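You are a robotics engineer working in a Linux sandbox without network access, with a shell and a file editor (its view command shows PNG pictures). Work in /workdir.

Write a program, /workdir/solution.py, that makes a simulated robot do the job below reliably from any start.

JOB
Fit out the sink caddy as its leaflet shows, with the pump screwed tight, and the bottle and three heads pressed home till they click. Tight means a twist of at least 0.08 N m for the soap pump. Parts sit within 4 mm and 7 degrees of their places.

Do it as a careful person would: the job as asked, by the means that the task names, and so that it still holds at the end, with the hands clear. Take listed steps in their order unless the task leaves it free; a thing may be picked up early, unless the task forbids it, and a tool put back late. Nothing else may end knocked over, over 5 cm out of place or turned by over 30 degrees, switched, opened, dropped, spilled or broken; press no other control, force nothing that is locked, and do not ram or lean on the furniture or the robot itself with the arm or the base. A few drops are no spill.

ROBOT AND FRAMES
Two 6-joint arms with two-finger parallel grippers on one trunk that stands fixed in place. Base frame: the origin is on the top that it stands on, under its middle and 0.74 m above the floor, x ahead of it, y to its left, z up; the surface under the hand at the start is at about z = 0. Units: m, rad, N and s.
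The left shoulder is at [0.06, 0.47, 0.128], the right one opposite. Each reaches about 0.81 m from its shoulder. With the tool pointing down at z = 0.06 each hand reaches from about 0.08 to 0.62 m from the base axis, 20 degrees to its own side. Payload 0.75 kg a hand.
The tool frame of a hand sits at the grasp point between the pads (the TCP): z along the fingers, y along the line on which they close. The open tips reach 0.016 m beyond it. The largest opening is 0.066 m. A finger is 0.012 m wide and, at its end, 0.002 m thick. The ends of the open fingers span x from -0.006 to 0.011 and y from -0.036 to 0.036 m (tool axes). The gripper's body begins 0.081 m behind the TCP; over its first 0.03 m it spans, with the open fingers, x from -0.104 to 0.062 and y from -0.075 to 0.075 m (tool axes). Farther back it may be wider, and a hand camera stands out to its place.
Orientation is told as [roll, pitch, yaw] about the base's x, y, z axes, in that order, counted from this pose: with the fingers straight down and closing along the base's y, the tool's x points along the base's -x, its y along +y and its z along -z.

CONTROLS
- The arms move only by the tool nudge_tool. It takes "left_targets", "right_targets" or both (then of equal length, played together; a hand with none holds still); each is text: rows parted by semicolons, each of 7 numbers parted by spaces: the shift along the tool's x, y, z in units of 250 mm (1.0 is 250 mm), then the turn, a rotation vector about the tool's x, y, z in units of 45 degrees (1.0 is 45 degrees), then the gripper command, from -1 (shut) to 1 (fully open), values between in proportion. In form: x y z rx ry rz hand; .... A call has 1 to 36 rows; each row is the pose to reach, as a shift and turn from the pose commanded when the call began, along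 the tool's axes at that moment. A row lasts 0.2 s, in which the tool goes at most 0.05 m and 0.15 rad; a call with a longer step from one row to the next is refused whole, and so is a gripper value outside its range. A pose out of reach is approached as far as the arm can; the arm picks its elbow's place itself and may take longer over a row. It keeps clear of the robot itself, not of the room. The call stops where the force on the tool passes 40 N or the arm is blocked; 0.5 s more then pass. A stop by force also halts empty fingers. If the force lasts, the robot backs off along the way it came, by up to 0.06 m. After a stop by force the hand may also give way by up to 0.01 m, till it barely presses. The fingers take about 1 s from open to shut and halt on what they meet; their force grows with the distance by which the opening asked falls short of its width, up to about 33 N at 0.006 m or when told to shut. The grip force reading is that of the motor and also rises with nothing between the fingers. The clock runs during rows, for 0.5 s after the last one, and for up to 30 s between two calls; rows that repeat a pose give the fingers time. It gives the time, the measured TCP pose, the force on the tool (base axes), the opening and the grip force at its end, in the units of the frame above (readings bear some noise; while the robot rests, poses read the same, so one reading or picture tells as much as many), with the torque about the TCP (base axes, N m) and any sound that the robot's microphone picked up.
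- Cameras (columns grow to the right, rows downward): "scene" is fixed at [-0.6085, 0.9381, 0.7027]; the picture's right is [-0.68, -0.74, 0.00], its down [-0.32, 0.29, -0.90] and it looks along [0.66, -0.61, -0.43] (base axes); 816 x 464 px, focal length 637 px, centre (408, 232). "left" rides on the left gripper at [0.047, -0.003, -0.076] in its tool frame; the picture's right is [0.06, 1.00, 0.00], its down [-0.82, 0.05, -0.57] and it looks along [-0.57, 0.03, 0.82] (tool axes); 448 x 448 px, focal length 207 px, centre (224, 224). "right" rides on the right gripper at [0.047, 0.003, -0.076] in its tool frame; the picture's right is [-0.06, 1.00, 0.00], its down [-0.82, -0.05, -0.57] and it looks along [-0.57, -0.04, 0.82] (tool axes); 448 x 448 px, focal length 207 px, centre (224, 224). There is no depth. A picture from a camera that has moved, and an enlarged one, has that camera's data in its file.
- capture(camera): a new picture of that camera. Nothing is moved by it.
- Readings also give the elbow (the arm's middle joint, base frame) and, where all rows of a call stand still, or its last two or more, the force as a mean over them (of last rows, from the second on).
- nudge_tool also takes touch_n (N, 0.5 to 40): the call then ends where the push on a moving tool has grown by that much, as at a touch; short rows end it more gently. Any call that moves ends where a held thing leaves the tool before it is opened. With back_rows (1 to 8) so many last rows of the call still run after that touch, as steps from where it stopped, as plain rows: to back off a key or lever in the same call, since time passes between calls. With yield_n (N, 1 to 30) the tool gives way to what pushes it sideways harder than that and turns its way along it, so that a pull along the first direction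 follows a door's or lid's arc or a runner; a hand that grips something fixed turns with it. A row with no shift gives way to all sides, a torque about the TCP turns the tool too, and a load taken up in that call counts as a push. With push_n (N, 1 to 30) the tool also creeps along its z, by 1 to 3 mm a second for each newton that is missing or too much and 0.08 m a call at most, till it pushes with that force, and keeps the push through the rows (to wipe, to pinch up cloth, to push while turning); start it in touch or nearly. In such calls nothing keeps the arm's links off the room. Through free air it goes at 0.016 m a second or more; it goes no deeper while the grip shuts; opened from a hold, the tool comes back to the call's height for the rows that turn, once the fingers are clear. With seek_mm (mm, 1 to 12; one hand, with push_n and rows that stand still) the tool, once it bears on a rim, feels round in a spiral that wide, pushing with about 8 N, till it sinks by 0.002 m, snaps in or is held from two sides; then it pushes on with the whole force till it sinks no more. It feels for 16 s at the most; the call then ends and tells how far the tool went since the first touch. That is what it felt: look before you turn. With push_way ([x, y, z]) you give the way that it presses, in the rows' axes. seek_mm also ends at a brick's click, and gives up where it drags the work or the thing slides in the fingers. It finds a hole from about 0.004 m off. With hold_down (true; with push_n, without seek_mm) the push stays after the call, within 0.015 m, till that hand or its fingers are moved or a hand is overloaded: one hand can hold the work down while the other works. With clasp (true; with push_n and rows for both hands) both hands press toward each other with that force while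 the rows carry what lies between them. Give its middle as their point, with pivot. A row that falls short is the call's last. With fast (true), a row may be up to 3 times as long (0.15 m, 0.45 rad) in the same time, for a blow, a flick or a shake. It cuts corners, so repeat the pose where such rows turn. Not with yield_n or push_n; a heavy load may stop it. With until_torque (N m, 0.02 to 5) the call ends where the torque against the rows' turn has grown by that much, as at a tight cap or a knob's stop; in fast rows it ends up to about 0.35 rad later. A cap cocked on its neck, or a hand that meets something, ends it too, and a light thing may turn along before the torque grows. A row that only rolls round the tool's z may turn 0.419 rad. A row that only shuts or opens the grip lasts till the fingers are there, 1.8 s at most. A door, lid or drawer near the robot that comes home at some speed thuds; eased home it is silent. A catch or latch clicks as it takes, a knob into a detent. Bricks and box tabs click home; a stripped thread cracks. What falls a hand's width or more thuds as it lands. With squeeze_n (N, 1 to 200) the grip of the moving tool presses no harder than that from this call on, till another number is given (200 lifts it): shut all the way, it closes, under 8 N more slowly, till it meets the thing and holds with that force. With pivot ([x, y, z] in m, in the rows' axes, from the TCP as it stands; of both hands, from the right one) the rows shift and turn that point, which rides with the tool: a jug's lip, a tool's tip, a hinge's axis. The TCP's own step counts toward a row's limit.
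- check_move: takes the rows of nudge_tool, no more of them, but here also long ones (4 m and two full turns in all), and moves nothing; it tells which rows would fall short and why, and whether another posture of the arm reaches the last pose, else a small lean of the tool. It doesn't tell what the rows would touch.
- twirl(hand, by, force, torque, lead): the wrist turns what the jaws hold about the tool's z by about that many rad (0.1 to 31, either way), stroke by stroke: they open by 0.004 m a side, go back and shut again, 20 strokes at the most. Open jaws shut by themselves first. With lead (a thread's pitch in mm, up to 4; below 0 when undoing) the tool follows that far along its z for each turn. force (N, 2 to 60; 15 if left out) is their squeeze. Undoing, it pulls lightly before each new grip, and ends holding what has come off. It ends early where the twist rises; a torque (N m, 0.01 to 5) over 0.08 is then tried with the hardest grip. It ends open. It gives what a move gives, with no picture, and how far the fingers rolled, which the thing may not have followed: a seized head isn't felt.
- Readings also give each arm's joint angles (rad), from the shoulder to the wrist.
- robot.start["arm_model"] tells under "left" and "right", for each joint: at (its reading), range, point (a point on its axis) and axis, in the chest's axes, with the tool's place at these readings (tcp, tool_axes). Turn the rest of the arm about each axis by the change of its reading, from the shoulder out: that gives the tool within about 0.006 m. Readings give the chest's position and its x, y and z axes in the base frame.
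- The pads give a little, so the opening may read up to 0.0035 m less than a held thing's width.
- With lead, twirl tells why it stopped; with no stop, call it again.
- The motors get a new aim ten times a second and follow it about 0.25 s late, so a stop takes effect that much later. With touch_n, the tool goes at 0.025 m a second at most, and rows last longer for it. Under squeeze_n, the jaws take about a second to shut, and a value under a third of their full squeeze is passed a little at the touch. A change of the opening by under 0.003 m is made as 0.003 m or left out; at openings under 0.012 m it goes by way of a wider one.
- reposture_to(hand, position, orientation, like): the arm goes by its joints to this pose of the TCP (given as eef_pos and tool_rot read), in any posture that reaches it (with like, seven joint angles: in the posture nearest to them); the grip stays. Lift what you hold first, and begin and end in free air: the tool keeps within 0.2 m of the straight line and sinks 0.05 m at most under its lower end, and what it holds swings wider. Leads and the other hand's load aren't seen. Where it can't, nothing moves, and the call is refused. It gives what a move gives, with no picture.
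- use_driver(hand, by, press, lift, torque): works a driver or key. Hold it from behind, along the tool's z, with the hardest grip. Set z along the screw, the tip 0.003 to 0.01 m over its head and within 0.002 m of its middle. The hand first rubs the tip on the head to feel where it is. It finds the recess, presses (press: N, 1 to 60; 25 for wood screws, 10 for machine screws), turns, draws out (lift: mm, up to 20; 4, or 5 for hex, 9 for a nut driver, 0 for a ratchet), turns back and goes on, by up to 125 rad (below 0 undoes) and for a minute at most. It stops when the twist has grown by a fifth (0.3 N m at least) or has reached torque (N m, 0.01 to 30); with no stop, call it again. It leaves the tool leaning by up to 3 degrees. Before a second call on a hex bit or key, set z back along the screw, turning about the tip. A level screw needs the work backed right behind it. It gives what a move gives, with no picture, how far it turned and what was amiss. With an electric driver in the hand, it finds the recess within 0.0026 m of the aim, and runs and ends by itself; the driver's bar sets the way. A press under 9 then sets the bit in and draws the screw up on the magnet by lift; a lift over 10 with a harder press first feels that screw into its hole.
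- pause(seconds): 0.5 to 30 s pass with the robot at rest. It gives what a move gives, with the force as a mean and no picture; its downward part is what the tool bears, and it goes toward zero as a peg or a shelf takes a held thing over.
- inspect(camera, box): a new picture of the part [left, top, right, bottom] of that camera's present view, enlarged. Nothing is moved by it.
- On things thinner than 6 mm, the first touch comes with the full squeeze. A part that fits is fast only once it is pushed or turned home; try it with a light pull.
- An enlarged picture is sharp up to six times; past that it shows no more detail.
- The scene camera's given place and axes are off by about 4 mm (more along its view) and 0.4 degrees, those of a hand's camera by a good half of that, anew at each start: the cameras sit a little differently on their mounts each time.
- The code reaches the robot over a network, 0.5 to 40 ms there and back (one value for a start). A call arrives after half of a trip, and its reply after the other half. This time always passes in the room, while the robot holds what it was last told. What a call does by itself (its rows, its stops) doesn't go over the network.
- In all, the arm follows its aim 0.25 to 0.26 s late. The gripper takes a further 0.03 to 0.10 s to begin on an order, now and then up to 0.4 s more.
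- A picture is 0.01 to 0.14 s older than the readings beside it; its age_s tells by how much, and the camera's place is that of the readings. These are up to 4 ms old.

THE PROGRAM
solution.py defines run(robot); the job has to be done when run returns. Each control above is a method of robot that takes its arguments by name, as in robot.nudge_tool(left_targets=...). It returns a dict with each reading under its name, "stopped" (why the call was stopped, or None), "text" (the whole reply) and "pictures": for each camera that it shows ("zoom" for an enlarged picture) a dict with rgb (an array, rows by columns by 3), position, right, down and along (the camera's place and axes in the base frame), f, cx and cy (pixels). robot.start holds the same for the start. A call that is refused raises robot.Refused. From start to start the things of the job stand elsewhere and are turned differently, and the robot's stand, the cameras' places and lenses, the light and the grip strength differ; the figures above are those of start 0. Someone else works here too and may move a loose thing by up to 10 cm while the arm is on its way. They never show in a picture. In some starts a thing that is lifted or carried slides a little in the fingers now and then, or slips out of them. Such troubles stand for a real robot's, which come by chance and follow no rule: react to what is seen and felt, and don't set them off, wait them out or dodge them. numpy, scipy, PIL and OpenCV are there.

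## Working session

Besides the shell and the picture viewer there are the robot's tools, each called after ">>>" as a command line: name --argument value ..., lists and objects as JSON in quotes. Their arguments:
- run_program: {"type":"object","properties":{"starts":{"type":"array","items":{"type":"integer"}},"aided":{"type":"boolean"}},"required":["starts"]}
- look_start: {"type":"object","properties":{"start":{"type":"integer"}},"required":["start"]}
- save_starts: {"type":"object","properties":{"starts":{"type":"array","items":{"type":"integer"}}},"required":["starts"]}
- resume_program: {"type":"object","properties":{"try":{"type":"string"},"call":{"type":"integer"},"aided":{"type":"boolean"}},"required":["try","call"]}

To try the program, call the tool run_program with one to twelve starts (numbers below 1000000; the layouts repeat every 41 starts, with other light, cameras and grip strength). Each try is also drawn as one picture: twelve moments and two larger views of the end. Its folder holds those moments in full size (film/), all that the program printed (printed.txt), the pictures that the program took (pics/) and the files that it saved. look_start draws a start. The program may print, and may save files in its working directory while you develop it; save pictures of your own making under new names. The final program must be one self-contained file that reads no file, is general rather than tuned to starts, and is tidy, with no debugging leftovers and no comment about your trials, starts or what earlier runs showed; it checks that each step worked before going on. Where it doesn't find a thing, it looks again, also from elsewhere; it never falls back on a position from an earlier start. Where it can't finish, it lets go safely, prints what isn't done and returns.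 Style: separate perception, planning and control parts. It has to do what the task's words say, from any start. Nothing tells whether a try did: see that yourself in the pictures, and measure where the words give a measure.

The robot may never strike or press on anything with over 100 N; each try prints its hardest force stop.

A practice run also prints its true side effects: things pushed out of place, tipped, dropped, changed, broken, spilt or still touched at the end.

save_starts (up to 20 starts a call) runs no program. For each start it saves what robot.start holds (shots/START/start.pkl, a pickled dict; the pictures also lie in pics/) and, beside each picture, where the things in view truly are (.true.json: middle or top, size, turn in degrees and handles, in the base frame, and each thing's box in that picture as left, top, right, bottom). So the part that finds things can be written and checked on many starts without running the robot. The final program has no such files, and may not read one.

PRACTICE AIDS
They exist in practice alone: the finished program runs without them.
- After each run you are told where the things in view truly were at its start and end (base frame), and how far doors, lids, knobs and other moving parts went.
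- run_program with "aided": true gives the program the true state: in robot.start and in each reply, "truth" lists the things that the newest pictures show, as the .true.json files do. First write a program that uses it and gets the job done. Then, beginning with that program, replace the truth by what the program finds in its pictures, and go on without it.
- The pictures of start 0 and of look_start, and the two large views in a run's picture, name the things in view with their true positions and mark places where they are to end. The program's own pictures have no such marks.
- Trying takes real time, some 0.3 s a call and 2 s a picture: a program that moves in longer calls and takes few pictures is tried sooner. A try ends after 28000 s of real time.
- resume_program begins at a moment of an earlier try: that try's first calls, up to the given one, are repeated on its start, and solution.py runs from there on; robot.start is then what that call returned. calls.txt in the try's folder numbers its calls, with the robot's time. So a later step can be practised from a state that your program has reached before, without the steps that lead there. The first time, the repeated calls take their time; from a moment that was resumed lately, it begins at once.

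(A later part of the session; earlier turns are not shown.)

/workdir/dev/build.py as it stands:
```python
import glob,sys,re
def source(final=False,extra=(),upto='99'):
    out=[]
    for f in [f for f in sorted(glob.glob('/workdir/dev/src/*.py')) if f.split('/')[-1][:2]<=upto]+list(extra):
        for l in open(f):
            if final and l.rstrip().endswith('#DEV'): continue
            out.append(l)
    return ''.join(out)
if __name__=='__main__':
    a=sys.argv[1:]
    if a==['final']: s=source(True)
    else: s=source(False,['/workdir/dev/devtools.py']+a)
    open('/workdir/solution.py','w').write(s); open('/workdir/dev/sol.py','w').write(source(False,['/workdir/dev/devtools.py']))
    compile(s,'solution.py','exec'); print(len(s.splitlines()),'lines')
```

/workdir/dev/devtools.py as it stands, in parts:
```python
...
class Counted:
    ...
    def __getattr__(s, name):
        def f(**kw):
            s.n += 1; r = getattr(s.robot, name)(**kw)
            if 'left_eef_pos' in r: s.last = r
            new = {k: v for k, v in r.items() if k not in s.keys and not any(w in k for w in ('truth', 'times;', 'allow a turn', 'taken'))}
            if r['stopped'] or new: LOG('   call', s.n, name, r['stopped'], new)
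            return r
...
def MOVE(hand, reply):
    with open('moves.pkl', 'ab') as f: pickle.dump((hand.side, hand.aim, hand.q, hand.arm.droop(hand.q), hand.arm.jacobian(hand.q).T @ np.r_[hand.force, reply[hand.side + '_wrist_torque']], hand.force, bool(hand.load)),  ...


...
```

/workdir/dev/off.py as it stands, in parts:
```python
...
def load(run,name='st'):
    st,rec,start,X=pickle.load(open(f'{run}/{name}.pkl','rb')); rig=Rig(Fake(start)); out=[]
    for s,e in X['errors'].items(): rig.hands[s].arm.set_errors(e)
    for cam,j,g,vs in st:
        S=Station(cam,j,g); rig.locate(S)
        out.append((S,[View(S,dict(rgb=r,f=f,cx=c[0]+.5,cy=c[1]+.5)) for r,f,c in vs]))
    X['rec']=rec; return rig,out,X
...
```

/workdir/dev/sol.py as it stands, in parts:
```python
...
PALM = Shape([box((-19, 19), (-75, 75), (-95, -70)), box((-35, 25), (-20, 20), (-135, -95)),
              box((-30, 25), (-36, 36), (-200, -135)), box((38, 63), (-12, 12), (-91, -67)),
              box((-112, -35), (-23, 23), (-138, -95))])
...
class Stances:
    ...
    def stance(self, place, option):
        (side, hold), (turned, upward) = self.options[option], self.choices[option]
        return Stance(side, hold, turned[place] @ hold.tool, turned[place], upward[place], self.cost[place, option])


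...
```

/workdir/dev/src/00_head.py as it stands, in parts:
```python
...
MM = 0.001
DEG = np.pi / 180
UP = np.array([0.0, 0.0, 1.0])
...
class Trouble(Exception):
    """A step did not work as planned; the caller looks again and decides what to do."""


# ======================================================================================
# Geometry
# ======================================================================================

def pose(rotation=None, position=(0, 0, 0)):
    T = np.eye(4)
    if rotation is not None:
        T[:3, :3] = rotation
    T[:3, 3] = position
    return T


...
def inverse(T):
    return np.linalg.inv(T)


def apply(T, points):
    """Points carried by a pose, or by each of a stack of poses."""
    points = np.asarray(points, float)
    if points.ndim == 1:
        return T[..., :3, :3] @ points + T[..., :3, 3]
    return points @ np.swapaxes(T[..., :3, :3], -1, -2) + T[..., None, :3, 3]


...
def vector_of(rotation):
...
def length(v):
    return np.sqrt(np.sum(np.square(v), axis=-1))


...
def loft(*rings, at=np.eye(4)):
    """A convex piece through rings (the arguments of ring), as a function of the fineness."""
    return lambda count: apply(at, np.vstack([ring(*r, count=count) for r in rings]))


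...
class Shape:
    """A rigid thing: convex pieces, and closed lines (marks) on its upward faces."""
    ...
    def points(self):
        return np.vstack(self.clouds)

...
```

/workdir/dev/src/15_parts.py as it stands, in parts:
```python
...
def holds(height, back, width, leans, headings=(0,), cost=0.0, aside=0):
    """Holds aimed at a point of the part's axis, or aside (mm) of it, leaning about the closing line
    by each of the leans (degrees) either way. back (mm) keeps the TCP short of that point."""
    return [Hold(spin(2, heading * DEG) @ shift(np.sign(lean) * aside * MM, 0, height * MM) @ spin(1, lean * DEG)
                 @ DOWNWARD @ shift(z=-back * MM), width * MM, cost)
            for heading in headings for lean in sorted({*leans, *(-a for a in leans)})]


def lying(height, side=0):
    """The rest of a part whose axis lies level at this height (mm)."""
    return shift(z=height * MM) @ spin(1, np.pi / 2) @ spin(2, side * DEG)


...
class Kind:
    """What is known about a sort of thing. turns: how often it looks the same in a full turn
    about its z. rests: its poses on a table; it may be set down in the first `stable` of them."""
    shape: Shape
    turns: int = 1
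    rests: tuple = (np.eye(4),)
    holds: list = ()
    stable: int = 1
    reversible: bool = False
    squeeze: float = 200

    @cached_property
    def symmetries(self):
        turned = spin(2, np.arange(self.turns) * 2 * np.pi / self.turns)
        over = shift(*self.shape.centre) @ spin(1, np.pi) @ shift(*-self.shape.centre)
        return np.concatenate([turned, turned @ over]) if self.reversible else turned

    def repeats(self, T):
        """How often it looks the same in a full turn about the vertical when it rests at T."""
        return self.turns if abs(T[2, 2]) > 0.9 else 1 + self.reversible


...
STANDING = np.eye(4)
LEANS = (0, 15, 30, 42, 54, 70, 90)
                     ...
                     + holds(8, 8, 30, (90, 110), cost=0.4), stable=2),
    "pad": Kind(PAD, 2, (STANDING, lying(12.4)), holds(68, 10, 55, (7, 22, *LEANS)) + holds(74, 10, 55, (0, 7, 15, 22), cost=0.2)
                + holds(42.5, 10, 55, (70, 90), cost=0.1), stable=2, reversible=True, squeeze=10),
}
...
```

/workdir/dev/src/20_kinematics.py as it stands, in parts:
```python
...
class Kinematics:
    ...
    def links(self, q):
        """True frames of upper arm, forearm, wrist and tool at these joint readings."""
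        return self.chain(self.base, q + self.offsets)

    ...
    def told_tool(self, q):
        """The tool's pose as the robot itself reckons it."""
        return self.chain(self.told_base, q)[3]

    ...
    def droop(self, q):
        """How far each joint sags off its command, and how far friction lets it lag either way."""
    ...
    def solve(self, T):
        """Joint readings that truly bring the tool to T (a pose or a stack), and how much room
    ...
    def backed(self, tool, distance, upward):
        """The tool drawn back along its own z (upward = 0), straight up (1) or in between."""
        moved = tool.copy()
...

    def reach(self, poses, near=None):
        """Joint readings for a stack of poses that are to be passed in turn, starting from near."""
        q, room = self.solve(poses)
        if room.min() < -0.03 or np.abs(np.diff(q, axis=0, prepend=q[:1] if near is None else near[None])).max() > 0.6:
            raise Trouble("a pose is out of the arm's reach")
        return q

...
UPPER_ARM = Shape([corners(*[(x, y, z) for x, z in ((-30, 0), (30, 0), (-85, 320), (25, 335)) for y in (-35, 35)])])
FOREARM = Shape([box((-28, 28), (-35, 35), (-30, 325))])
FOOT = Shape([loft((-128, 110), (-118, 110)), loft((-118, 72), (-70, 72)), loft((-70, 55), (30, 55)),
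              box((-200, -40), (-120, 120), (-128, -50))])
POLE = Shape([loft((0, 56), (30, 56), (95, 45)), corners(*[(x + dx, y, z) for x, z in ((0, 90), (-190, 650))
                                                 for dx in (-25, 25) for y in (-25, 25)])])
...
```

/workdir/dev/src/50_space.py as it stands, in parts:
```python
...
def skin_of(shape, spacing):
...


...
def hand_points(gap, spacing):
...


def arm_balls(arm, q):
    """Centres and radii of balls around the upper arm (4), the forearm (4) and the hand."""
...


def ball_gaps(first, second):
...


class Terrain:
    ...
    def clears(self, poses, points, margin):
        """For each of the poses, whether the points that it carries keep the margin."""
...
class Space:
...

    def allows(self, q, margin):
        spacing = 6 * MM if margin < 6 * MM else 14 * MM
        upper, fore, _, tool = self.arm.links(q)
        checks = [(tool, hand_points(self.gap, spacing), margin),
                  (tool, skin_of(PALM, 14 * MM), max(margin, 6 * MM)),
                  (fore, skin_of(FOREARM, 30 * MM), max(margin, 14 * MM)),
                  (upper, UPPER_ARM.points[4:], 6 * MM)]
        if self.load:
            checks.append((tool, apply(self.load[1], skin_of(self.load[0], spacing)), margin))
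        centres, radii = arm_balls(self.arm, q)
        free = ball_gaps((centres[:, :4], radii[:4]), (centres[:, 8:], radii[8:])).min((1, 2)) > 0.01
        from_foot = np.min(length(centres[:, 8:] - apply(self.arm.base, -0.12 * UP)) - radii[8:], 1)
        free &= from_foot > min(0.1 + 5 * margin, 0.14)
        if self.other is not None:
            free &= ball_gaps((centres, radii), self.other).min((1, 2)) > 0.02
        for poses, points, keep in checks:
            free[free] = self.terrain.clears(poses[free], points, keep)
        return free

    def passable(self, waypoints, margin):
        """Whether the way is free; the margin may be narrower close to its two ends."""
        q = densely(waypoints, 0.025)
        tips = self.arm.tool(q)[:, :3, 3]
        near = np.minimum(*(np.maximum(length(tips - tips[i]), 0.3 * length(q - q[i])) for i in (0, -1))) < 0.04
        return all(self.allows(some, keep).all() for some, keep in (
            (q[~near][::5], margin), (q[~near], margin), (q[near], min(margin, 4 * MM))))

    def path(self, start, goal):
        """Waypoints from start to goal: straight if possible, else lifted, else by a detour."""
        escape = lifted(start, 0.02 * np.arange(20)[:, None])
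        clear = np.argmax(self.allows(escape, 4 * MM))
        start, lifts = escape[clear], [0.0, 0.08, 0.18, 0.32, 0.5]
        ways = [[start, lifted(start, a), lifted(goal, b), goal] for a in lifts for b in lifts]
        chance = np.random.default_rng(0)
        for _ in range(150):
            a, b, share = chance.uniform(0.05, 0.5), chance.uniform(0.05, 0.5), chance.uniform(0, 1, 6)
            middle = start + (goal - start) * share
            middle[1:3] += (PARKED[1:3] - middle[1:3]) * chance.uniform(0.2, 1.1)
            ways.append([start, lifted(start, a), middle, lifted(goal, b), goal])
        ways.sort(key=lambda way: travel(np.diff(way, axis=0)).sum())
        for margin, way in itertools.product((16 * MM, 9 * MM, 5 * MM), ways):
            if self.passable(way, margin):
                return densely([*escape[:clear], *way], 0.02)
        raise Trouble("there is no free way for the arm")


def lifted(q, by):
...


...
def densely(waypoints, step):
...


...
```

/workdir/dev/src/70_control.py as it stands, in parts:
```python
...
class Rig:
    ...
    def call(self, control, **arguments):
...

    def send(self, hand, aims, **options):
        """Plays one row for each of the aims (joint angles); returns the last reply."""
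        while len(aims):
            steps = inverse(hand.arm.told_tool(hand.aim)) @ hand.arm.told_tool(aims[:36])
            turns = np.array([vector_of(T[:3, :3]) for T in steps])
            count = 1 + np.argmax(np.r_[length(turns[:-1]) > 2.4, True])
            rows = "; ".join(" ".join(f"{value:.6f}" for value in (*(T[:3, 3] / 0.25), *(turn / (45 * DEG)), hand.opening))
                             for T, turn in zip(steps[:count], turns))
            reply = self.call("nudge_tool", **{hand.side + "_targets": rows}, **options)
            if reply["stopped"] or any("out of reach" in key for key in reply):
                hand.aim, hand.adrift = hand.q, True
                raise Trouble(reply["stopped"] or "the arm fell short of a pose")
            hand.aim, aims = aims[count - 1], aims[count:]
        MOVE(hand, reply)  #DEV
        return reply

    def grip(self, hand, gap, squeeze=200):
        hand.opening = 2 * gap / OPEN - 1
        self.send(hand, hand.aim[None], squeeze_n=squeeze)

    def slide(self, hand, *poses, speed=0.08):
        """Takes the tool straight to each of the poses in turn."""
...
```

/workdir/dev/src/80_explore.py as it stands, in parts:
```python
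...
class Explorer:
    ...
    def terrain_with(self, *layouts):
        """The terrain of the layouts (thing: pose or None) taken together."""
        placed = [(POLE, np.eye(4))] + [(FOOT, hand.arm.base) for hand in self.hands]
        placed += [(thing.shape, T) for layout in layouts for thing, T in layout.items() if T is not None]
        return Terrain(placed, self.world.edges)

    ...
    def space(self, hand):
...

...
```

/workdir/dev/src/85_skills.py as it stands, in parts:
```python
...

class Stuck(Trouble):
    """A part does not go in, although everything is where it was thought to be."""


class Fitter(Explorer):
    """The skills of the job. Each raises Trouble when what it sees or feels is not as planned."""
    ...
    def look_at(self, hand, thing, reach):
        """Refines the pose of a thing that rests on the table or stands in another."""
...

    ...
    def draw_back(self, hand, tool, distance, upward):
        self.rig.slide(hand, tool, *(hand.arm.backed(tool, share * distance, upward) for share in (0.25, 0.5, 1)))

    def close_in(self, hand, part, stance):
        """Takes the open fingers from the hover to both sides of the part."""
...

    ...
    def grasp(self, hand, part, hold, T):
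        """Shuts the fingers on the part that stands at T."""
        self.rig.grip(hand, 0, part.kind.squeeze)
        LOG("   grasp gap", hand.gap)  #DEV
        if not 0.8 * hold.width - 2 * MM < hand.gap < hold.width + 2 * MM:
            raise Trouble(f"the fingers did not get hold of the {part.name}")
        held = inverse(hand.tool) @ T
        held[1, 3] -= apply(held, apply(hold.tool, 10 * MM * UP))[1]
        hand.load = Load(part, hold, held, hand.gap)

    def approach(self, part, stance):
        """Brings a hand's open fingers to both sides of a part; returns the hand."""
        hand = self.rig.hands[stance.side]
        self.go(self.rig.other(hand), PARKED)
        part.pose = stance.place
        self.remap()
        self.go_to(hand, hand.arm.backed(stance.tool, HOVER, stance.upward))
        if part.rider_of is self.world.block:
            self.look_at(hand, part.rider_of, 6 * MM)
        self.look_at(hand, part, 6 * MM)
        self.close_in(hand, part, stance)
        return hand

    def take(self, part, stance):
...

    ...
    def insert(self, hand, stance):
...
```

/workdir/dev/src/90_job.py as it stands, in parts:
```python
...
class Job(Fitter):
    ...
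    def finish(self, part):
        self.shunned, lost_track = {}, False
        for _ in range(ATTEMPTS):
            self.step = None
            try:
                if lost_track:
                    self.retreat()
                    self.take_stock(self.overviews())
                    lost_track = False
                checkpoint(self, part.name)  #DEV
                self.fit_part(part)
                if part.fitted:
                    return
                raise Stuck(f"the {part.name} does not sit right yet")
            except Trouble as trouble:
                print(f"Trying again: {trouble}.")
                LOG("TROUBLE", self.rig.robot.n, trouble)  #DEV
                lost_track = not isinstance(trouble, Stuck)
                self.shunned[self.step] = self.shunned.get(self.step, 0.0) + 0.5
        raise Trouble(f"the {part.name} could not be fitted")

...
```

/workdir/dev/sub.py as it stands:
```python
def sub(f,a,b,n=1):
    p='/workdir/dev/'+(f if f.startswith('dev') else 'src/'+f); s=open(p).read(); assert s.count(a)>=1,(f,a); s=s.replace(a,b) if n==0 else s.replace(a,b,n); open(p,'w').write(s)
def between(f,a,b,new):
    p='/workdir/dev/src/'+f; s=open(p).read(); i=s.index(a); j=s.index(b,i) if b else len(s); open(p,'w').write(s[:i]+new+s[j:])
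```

```bash
cd /workdir && python3 - <<'E'
import sys; sys.path.insert(0,'dev')
from sub import *
sub('20_kinematics.py','POLE = Shape(','FOOT_GUARD = Shape([*FOOT.pieces, loft((-128, 103), (-41, 103))])\nPOLE = Shape(')
sub('80_explore.py','(FOOT, hand.arm.base)','(FOOT_GUARD, hand.arm.base)')
between('50_space.py','    def allows(','    def passable(','''    def spares_robot(self, q, margin):
        centres, radii = arm_balls(self.arm, q)
        free = ball_gaps((centres[:, :4], radii[:4]), (centres[:, 8:], radii[8:])).min((1, 2)) > 0.01
        from_foot = np.min(length(centres[:, 8:] - apply(self.arm.base, -0.12 * UP)) - radii[8:], 1)
        free &= from_foot > min(16 * margin, 0.14)
        if self.other is not None:
            free &= ball_gaps((centres, radii), self.other).min((1, 2)) > 0.02
        return free

    def fits_arm(self, q, margin):
        upper, fore = self.arm.links(q)[:2]
        return self.terrain.clears(fore, skin_of(FOREARM, 30 * MM), max(margin, 14 * MM)) \\
            & self.terrain.clears(upper, UPPER_ARM.points[4:], 6 * MM)

    def fits_hand(self, q, margin):
        spacing, tool = 6 * MM if margin < 6 * MM else 14 * MM, self.arm.tool(q)
        free = self.terrain.clears(tool, hand_points(self.gap, spacing), margin)
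        free[free] = self.terrain.clears(tool[free], skin_of(PALM, 14 * MM), max(margin, 6 * MM))
        if self.load:
            free[free] = self.terrain.clears(tool[free], apply(self.load[1], skin_of(self.load[0], spacing)), margin)
        return free

    def allows(self, q, margin):
        free = self.spares_robot(q, margin)
        for check in (self.fits_hand, self.fits_arm):
            free[free] = check(q[free], margin)
        return free

    def escape(self, start):
        """A short way from a cramped posture to a free one, on which nothing gets worse."""
        for shoulder, elbow in ((-1, 0), (-0.5, -0.5), (0, -1), (0.4, -1), (1, -1.6)):
            way = start + 0.02 * np.arange(20)[:, None] * [0, shoulder, elbow, 0, 0, 0]
            free = np.array([check(way, 4 * MM) for check in (self.spares_robot, self.fits_hand, self.fits_arm)])
            end = np.argmax(free.all(0))
            if free[:, end].all() and free[free[:, 0], :end].all() and (free[2, 0] or shoulder >= 0):
                return way[:end + 1]
        raise Trouble("the arm is hemmed in")

''')
sub('50_space.py','''        escape = lifted(start, 0.02 * np.arange(20)[:, None])
        clear = np.argmax(self.allows(escape, 4 * MM))
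        start, lifts = escape[clear], [0.0, 0.08, 0.18, 0.32, 0.5]
''','''        *escape, start = self.escape(start)
        lifts = [0.0, 0.08, 0.18, 0.32, 0.5]
''')
sub('50_space.py','densely([*escape[:clear], *way], 0.02)','densely([*escape, *way], 0.02)')
sub('85_skills.py','''        self.rig.slide(hand, tool, *(hand.arm.backed(tool, share * distance, upward) for share in (0.25, 0.5, 1)))
''','''        """Takes the hand to the tool pose and back from there, as far as the arm has room."""
        poses = np.array([hand.arm.backed(tool, share * distance, upward) for share in (0, 0.25, 0.5, 0.75, 1)])
        q, room = hand.arm.solve(poses)
        possible = (room > -0.02) & self.space(hand).fits_arm(q, 0)
        self.rig.slide(hand, *poses[:1 + np.argmin(np.r_[possible[1:], False])])
''')
sub('85_skills.py','''        self.look_at(hand, part, 6 * MM)
        self.close_in(''','''        self.look_at(hand, part, 6 * MM)
        self.rig.check_reach(hand, part.pose @ stance.hold.tool)
        self.close_in(''')
sub('85_skills.py','''class Stuck(Trouble):
    """A part does not go in, although everything is where it was thought to be."""


''','')
sub('00_head.py','''decides what to do."""
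''','''decides what to do."""


class Stuck(Trouble):
    """A step did not work, although everything is where it was thought to be."""


class OutOfReach(Stuck):
    """The robot will not go to a pose."""
''')
between('70_control.py','    def send(','    def grip(','''    def rows(self, hand, aims):
        """The rows for as many of the aims (joint angles) as one call can take."""
        steps = inverse(hand.arm.told_tool(hand.aim)) @ hand.arm.told_tool(aims[:36])
        turns = np.array([vector_of(T[:3, :3]) for T in steps])
        count = 1 + np.argmax(np.r_[length(turns[:-1]) > 2.4, True])
        return [" ".join(f"{value:.6f}" for value in (*(T[:3, 3] / 0.25), *(turn / (45 * DEG)), hand.opening))
                for T, turn in zip(steps[:count], turns)]

    def send(self, hand, aims, **options):
        """Plays one row for each of the aims; returns the last reply."""
        while len(aims):
            rows = self.rows(hand, aims)
            reply = self.call("nudge_tool", **{hand.side + "_targets": "; ".join(rows)}, **options)
            if reply["stopped"] or any("out of reach" in key for key in reply):
                hand.aim, hand.adrift = hand.q, True
                raise Trouble(reply["stopped"] or "the arm fell short of a pose")
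            hand.aim, aims = aims[len(rows) - 1], aims[len(rows):]
        MOVE(hand, reply)  #DEV
        return reply

    def check_reach(self, hand, T):
        q = hand.arm.reach(T[None], hand.q, 1.2)[0]
        rows = self.rows(hand, np.linspace(hand.aim, q - hand.arm.droop(q)[0], 8)[1:])
        if "fall short" in self.call("check_move", **{hand.side + "_targets": "; ".join(rows)})["text"]:
            raise OutOfReach("the arm cannot go all the way to the part")

''')
sub('20_kinematics.py','def reach(self, poses, near=None):','def reach(self, poses, near=None, step=0.6):')
sub('20_kinematics.py','near[None])).max() > 0.6:','near[None])).max() > step:')
sub('90_job.py','self.shunned.get(self.step, 0.0) + 0.5','self.shunned.get(self.step, 0.0) + (3.0 if isinstance(trouble, OutOfReach) else 0.5)')
sub('devtools.py',"'allow a turn', 'taken')","'allow a turn', 'taken', 'so far')")
E
python3 dev/build.py; FLIP=1 python3 dev/t20.py 0 10 25 & FLIP=0 python3 dev/t20.py 0 10 25; wait; python3 - <<'E'
import sys; sys.path.insert(0,'/workdir/dev')
from off import *
S=pickle.load(open('/workdir/runs/031_start0/cp_629.pkl','rb')); print(S['edges'])
E
```

```text
2606 lines
0 20s l0>l0 | l0>l0 | l35'>l54 | l48>l41 Tl0 | l0>l0 | r14>r14 | r0>r0 | r14>r14 | r36>r53 | l36>l53_l0>l0 | l20>l70_l7>l7 | l36>l53_l7>l7
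0 23s l0>l0 | l0>l0 | l19>l19_l48>l41 | l20>l70! Tl0 | l0>l0 | r14>r14 | r0>r0 | r14>r14 | r48>r41 | l36>l53_l0>l0 | l20>l70_l7>l7 | l36>l53_l7>l7
10 21s l29>l29 | l14>l14 | r35>r54 | l20>l70! Tr0 | r0>r0 | r14>r14 | r30>r30 | r14>r14 | r35>r54 | l36>l53_r0>r0 | l36>l53_r7>r7 | l36>l53_r7>r7
10 25s l29>l29 | l14>l14 | l48>l41 | r48>r41 Tr0 | r0>r0 | r14>r14 | r30>r30 | r14>r14 | r0>r0_r48>r41 | l36>l53_r0>r0 | l36>l53_r7>r7 | l36>l53_r7>r7
25 25s l14>l14 | l14>l14 | l48>l41 | l48>l41 Tr0 | r0>r0 | r30>r30 | r42>r42 | l0>l0 | r0>r0_l48>l41 | l36>l53_r0>r0 | l20>l70_r7>r7 | l36>l53_l0>l0
25 24s l14>l14 | l14>l14 | l0>l0_l47>l42 | r48>r41 Tr0 | r0>r0 | r30>r30 | r42>r42 | l0>l0 | r36>r53 | l36>l53_r0>r0 | l20>l70_r7>r7 | l36>l53_l0>l0
(np.float64(-0.5699999999999997), np.float64(0.7650000000000016))
```

>>> resume_program --try "031_start0" --call 629

```text
start 0: the program ran to its end; ended at 1380 s after 352 calls; force stops 0; side effects: none; picture: runs/035_start0/film.png
truly, at the start (base frame, m): sink caddy middle [0.373, 0.043, 0.021], turned -85.0 degrees; caddy divider middle [0.391, 0.422, 0.032], turned -98.0 degrees; caddy divider middle [0.385, 0.378, 0.032], turned -98.0 degrees; washing-up pad middle [0.208, 0.243, 0.013], turned -88.0 degrees; washing-up pad middle [0.08, 0.143, 0.013], turned -88.0 degrees; washing-up pad middle [0.239, 0.026, 0.013], turned 166.0 degrees; dish brush handle middle [0.36, -0.154, 0.054], turned -66.0 degrees; cup brush handle middle [0.287, -0.175, 0.064], turned -64.0 degrees; dish soap bottle middle [0.212, 0.497, 0.027], turned 81.0 degrees; soap pump middle [0.276, 0.289, 0.017], turned -80.0 degrees; pump head middle [0.106, 0.269, 0.011], turned 79.0 degrees; dish brush head middle [0.368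, -0.226, 0.022], turned -173.0 degrees; cup brush head middle [0.237, -0.346, 0.02], turned -19.0 degrees; caddy leaflet middle [0.559, 0.087, 0.133], turned -88.0 degrees; packing block middle [0.385, 0.378, 0.034], turned -98.0 degrees
truly, at the end (base frame, m): sink caddy middle [0.369, 0.045, 0.021], turned -83.0 degrees; caddy divider middle [0.369, 0.049, 0.038], turned -83.0 degrees; caddy divider middle [0.365, 0.084, 0.038], turned -83.0 degrees; washing-up pad middle [0.284, 0.528, 0.028], turned -105.0 degrees; washing-up pad middle [0.08, 0.143, 0.013], turned -88.0 degrees; washing-up pad middle [0.239, 0.026, 0.013], turned 166.0 degrees; dish brush handle middle [0.377, -0.016, 0.064], turned -159.0 degrees; cup brush handle middle [0.383, -0.072, 0.074], turned -109.0 degrees; dish soap bottle middle [0.357, 0.156, 0.058], turned -173.0 degrees; soap pump middle [0.357, 0.156, 0.083], turned 172.0 degrees; pump head middle [0.358, 0.143, 0.133], turned -84.0 degrees; dish brush head middle [0.376, -0.016, 0.127], turned -168.0 degrees; cup brush head middle [0.384, -0.071, 0.156], turned -160.0 degrees; packing block middle [0.385, 0.379, 0.034], turned -98.0 degrees
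Trying again: the fingers did not get hold of the blue pad.
Trying again: the fingers did not get hold of the blue pad.
Trying again: the blue pad is not where it was expected.
Trying again: the blue pad was not found.
Giving up: the blue pad could not be fitted.
Not done: blue pad, yellow pad, red pad.
```

```bash
cd /workdir && cut -c1-170 runs/035_start0/log.txt | grep -v "confirm\|caddy sup"
```

```text
CHECKPOINT cup head 629 t 959.7 cpu 0
   route cup head table 2.64
   pick right lean 0 up 0.0 cost 0.4 [ 251.75 -354.9    28.02]
  [1] cup head sup 0.88 seen 426 moved [ 0.1 -0.5  0. ] mm [ 0.  0. -0.] deg
   call 633 check_move None {'every row is in reach': ''}
  [2] cup head sup 0.90 seen 402 moved [-0.   0.2  0. ] mm [ 0.  0. -0.] deg
   eased in [-1.55 -0.95 -1.04] [ 0.7  0.7 -2.9]
   grasp gap 0.0286
  [3] cup head in the hand sup 0.84 seen 270 moved [0.  0.  0.7] mm [ 0.1  0.2 -0.9] deg
CHECKPOINT picked 645 t 983.4 cpu 4
   route cup head table 2.24
   table right lean 0 up 0.0 cost 0.4 [ 275. -442.   28.]
  [4] cup head in the hand sup 0.91 seen 276 moved [-0.1  0.  -0.1] mm [ 0.2 -0.  -0.1] deg
   set down miss [-0.17  0.56  1.55] [-0.4  0.7  6.6]
  [5] cup head sup 0.87 seen 416 moved [-5.9  0.7  0. ] mm [ 0.  -0.   0.6] deg
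   route cup head seat 0.64
   pick right lean 48 up 0.0 cost 0.2 [ 269.05 -409.12   22.01]
  [6] cup head sup 0.94 seen 346 moved [ 0.9 -0.7  0. ] mm [-0.  -0.   0.1] deg
   call 659 check_move None {'every row is in reach': ''}
  [7] cup head sup 0.98 seen 244 moved [-0.4 -0.3  0. ] mm [0.  0.  0.1] deg
   eased in [ 0.42 -1.43 -0.34] [ 0.8 -0.1 -1.4]
   grasp gap 0.0381
  [8] cup head in the hand sup 0.90 seen 210 moved [0.  0.9 0.9] mm [0. 0. 0.] deg
CHECKPOINT picked 670 t 1016.4 cpu 7
   route cup head seat 0.44
   seat right lean 42 up 0.0 cost 0.44 [380.56 -77.6  165.03]
  [9] cup head in the hand sup 0.95 seen 210 moved [0.1 0.1 0.1] mm [ 0.2 -0.2  0. ] deg
  [12] cup handle sup 0.99 seen 308 moved [-0.7 -0.3 -0.3] mm [0.5 1.  0.1] deg
  [13] cup head sup 0.92 seen 624 moved [ 0.1 -0.2  0.1] mm [-0.5 -0.3  0.2] deg
   at 8.0 [-0.39 -0.64 18.62] [-0.4  0.3  0. ]
   at 4.0 [-1.82 -0.59 14.86] [ 0.5  1.2 -0.8]
   at 0.0 [-0.3   1.1  15.72] [0.5 0.9 1.7]
   at -3.0 [ 0.6  -0.32  9.8 ] [-0.4  0.1  3.1]
   bear 2.0 [ 1.23 -2.41  8.24] [-1.3 -0.8  3.5] 0.0381
   bear 2.0 [ 1.06 -1.13  7.27] [-0.4  0.3  5.1] 0.0381
   bear 2.0 [ 1.27 -1.47  6.58] [-0.2  0.5  4.3] 0.0381
   bear 10.0 [ 0.49 -2.17  5.7 ] [ 0.41  1.38 12.45] 0.0381
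   bear 14.0 [-1.78 -1.71  4.75] [ 0.69  2.34 17.14] 0.0381
   bear 18.0 [-3.42 -3.85  2.01] [ 1.7   3.94 18.92] 0.0381
   call 695 nudge_tool None {'heard': 'snap'}
   bear 22.0 [-3.63 -4.39  1.06] [ 2.15  4.38 24.71] 0.0381
   bear 0.5 [-2.1  -3.86  1.72] [-0.26  0.23  1.61] 0.0381
  [14] snap down
  [17] cup handle sup 0.96 seen 236 moved [ 0.8  0.4 -0.5] mm [ 0.2  0.3 -0. ] deg
  [18] cup head sup 0.94 seen 1100 moved [ 0.2  0.2 -0.3] mm [0.1 0.  0. ] deg
   misfit [1.9  1.93 2.03]
CHECKPOINT released 705 t 1064.4 cpu 8
CHECKPOINT blue pad 705 t 1064.4 cpu 8
   route blue pad table 1.81
   pick left lean 36 up 0.0 cost 0.33 [209.82 209.96  20.49]
  [19] blue pad sup 1.00 seen 278 moved [0.2 0.5 0. ] mm [-0.  0. -0.] deg
   call 711 check_move None {'every row is in reach': ''}
  [20] blue pad sup 1.00 seen 282 moved [-0.1 -0.   0. ] mm [-0.   0.  -0.2] deg
   eased in [-0.88  0.27 -0.39] [ 0.4 -0.4  0.3]
   grasp gap 0.0374
TROUBLE 719 the fingers did not get hold of the blue pad
   call 727 nudge_tool None {'heard': 'thud'}
   seek blue pad [414.66 570.15  12.4 ]
CHECKPOINT blue pad 781 t 1157.0 cpu 12
   route blue pad table 1.83
   pick left lean 36 up 0.0 cost 0.35 [396.24 595.55  20.49]
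  [21] blue pad sup 0.98 seen 292 moved [-0.9 -1.2  0. ] mm [0. 0. 3.] deg
   call 784 check_move None {'every row is in reach': ''}
  [22] blue pad sup 0.96 seen 272 moved [ 0.5 -0.8  0. ] mm [-0.  -0.  -0.1] deg
   eased in [ 0.32 -0.56 -0.15] [-1.2 -0.4 -0.2]
   grasp gap 0.0403
TROUBLE 793 the fingers did not get hold of the blue pad
   call 801 nudge_tool None {'heard': 'thud'}
   seek blue pad [308.08 524.7   42.5 ]
CHECKPOINT blue pad 855 t 1244.7 cpu 16
   route blue pad seat 0.03
   pick left lean 0 up 0.0 cost 0.0 [308.08 524.7   78.  ]
  [23] blue pad sup 0.42 seen 152 moved [ 2.6  1.6 -0. ] mm [0.  0.  0.4] deg
TROUBLE 857 the blue pad is not where it was expected
   seek blue pad None
   seek blue pad None
CHECKPOINT blue pad 973 t 1367.5 cpu 22
TROUBLE 973 the blue pad was not found
END 981 1379.6 cpu 23
```

```bash
cd /workdir && python3 - <<'E'
import sys; sys.path.insert(0,'dev')
from sub import *
sub('85_skills.py','''        if not 0.8 * hold.width - 2 * MM < hand.gap < hold.width + 2 * MM:
''','''        if not hold.width - part.kind.give < hand.gap < hold.width + 2 * MM or hand.gap < 1 * MM:
            self.rig.grip(hand, hold.gap)
''')
sub('15_parts.py','    squeeze: float = 200\n','    squeeze: float = 200\n    give: float = 6 * MM\n')
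sub('15_parts.py','it may be set down in the first `stable` of them."""','it may be set down in the first `stable` of them.\n    give: by how much the fingers may close in on it under their squeeze (N)."""')
sub('15_parts.py','''+ holds(42.5, 10, 55, (70, 90), cost=0.1), stable=2, reversible=True, squeeze=10)''','''+ holds(42.5, 10, 55, (70, 90), cost=0.1) + holds(68, 6, 25, LEANS[3:], (90,), 0.5),
                stable=2, reversible=True, squeeze=8, give=24 * MM)''')
sub('15_parts.py','(STANDING, lying(12.4))','(STANDING, lying(12.4), lying(27.6, 90))')
E
python3 dev/build.py; echo runs/035_start0/cp_705.pkl > dev/resume.txt
```

```text
2610 lines
```

>>> resume_program --try "035_start0" --call 705

```text
start 0: the program ran to its end; ended at 1327 s after 227 calls; force stops 0; side effects: caddy blue is still touched; picture: runs/036_start0/film.png
truly, at the start (base frame, m): sink caddy middle [0.373, 0.043, 0.021], turned -85.0 degrees; caddy divider middle [0.391, 0.422, 0.032], turned -98.0 degrees; caddy divider middle [0.385, 0.378, 0.032], turned -98.0 degrees; washing-up pad middle [0.208, 0.243, 0.013], turned -88.0 degrees; washing-up pad middle [0.08, 0.143, 0.013], turned -88.0 degrees; washing-up pad middle [0.239, 0.026, 0.013], turned 166.0 degrees; dish brush handle middle [0.36, -0.154, 0.054], turned -66.0 degrees; cup brush handle middle [0.287, -0.175, 0.064], turned -64.0 degrees; dish soap bottle middle [0.212, 0.497, 0.027], turned 81.0 degrees; soap pump middle [0.276, 0.289, 0.017], turned -80.0 degrees; pump head middle [0.106, 0.269, 0.011], turned 79.0 degrees; dish brush head middle [0.368, -0.226, 0.022], turned -173.0 degrees; cup brush head middle [0.237, -0.346, 0.02], turned -19.0 degrees; caddy leaflet middle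 [0.559, 0.087, 0.133], turned -88.0 degrees; packing block middle [0.385, 0.378, 0.034], turned -98.0 degrees
truly, at the end (base frame, m): sink caddy middle [0.369, 0.045, 0.021], turned -83.0 degrees; caddy divider middle [0.369, 0.049, 0.038], turned -83.0 degrees; caddy divider middle [0.365, 0.084, 0.038], turned -83.0 degrees; washing-up pad middle [0.309, 0.469, 0.291], turned 178.0 degrees; washing-up pad middle [0.08, 0.143, 0.013], turned -88.0 degrees; washing-up pad middle [0.239, 0.026, 0.013], turned 166.0 degrees; dish brush handle middle [0.377, -0.016, 0.064], turned -159.0 degrees; cup brush handle middle [0.383, -0.072, 0.074], turned -109.0 degrees; dish soap bottle middle [0.357, 0.156, 0.058], turned -173.0 degrees; dish brush head middle [0.376, -0.016, 0.127], turned -168.0 degrees; cup brush head middle [0.384, -0.071, 0.156], turned -160.0 degrees; packing block middle [0.385, 0.379, 0.034], turned -98.0 degrees
Trying again: the blue pad is not where it was expected.
Trying again: there is no free way for the arm.
Trying again: there is no free way for the arm.
Trying again: there is no free way for the arm.
Giving up: the blue pad could not be fitted.
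Not done: blue pad, yellow pad, red pad.
```

```bash
cd /workdir && ls runs | tail -5 && cut -c1-200 runs/036_start0/log.txt | grep -v "confirm\|caddy sup" | head -120
```

```text
032_start0
033_start0
034_start0
035_start0
036_start0
CHECKPOINT blue pad 705 t 1064.6 cpu 0
   route blue pad table 1.81
   pick left lean 36 up 0.0 cost 0.33 [209.82 209.96  20.49]
  [1] blue pad sup 1.00 seen 278 moved [-0.3  0.4  0. ] mm [-0.   0.   0.2] deg
   call 711 check_move None {'every row is in reach': ''}
  [2] blue pad sup 0.99 seen 282 moved [0.5 0.2 0. ] mm [-0.   0.  -0.3] deg
   eased in [ 0.13 -0.29 -0.26] [ 0.4 -0.8  1.1]
   grasp gap 0.0515
  [3] blue pad in the hand sup 0.76 seen 222 moved [  0.2   1.5 -10.1] mm [-7.1  1.5 -0.6] deg
CHECKPOINT picked 721 t 1091.1 cpu 3
   route blue pad table 1.48
   table left lean 54 up 0.0 cost 0.24 [240.   376.91  73.88]
  [4] blue pad in the hand sup 0.85 seen 216 moved [-0.2  9.3 -1.4] mm [ 1.   0.5 -1.1] deg
   set down miss [-0.49 -0.51 -0.22] [ 0.9 -0.5  1.5]
  [5] blue pad sup 0.31 seen 306 moved [  0.8 -12.1  -0. ] mm [-0.   0.  -0.8] deg
TROUBLE 732 the blue pad is not where it was expected
   seek blue pad [241.89 342.21  42.5 ]
CHECKPOINT blue pad 794 t 1172.6 cpu 7
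   route blue pad seat 0.03
   pick left lean 0 up 0.0 cost 0.0 [241.89 342.21  78.  ]
  [6] blue pad sup 0.97 seen 156 moved [ 0.5 -0.2 -0. ] mm [0.  0.  0.6] deg
   call 797 check_move None {'every row is in reach': ''}
  [7] blue pad sup 0.97 seen 180 moved [-0.2 -0.3 -0. ] mm [-0.   0.  -0.4] deg
   eased in [ 0.18 -0.25 -0.18] [0.6 0.  2.2]
   grasp gap 0.0502
  [8] blue pad in the hand sup 0.60 seen 94 moved [-0.2  1.4  0. ] mm [-2.3  0.2  0.3] deg
CHECKPOINT picked 806 t 1189.8 cpu 9
   route blue pad seat 0.03
   seat left lean 0 up 0.0 cost 0.03 [363.21  97.64  88.01]
TROUBLE 806 there is no free way for the arm
CHECKPOINT blue pad 866 t 1258.1 cpu 12
   route blue pad seat 0.53
   seat left lean 0 up 0.0 cost 0.03 [362.98  97.68  88.02]
TROUBLE 866 there is no free way for the arm
CHECKPOINT blue pad 926 t 1316.7 cpu 16
   route blue pad seat 1.03
   seat left lean 0 up 0.0 cost 0.03 [362.9   97.77  88.02]
TROUBLE 926 there is no free way for the arm
END 932 1327.2 cpu 18
```

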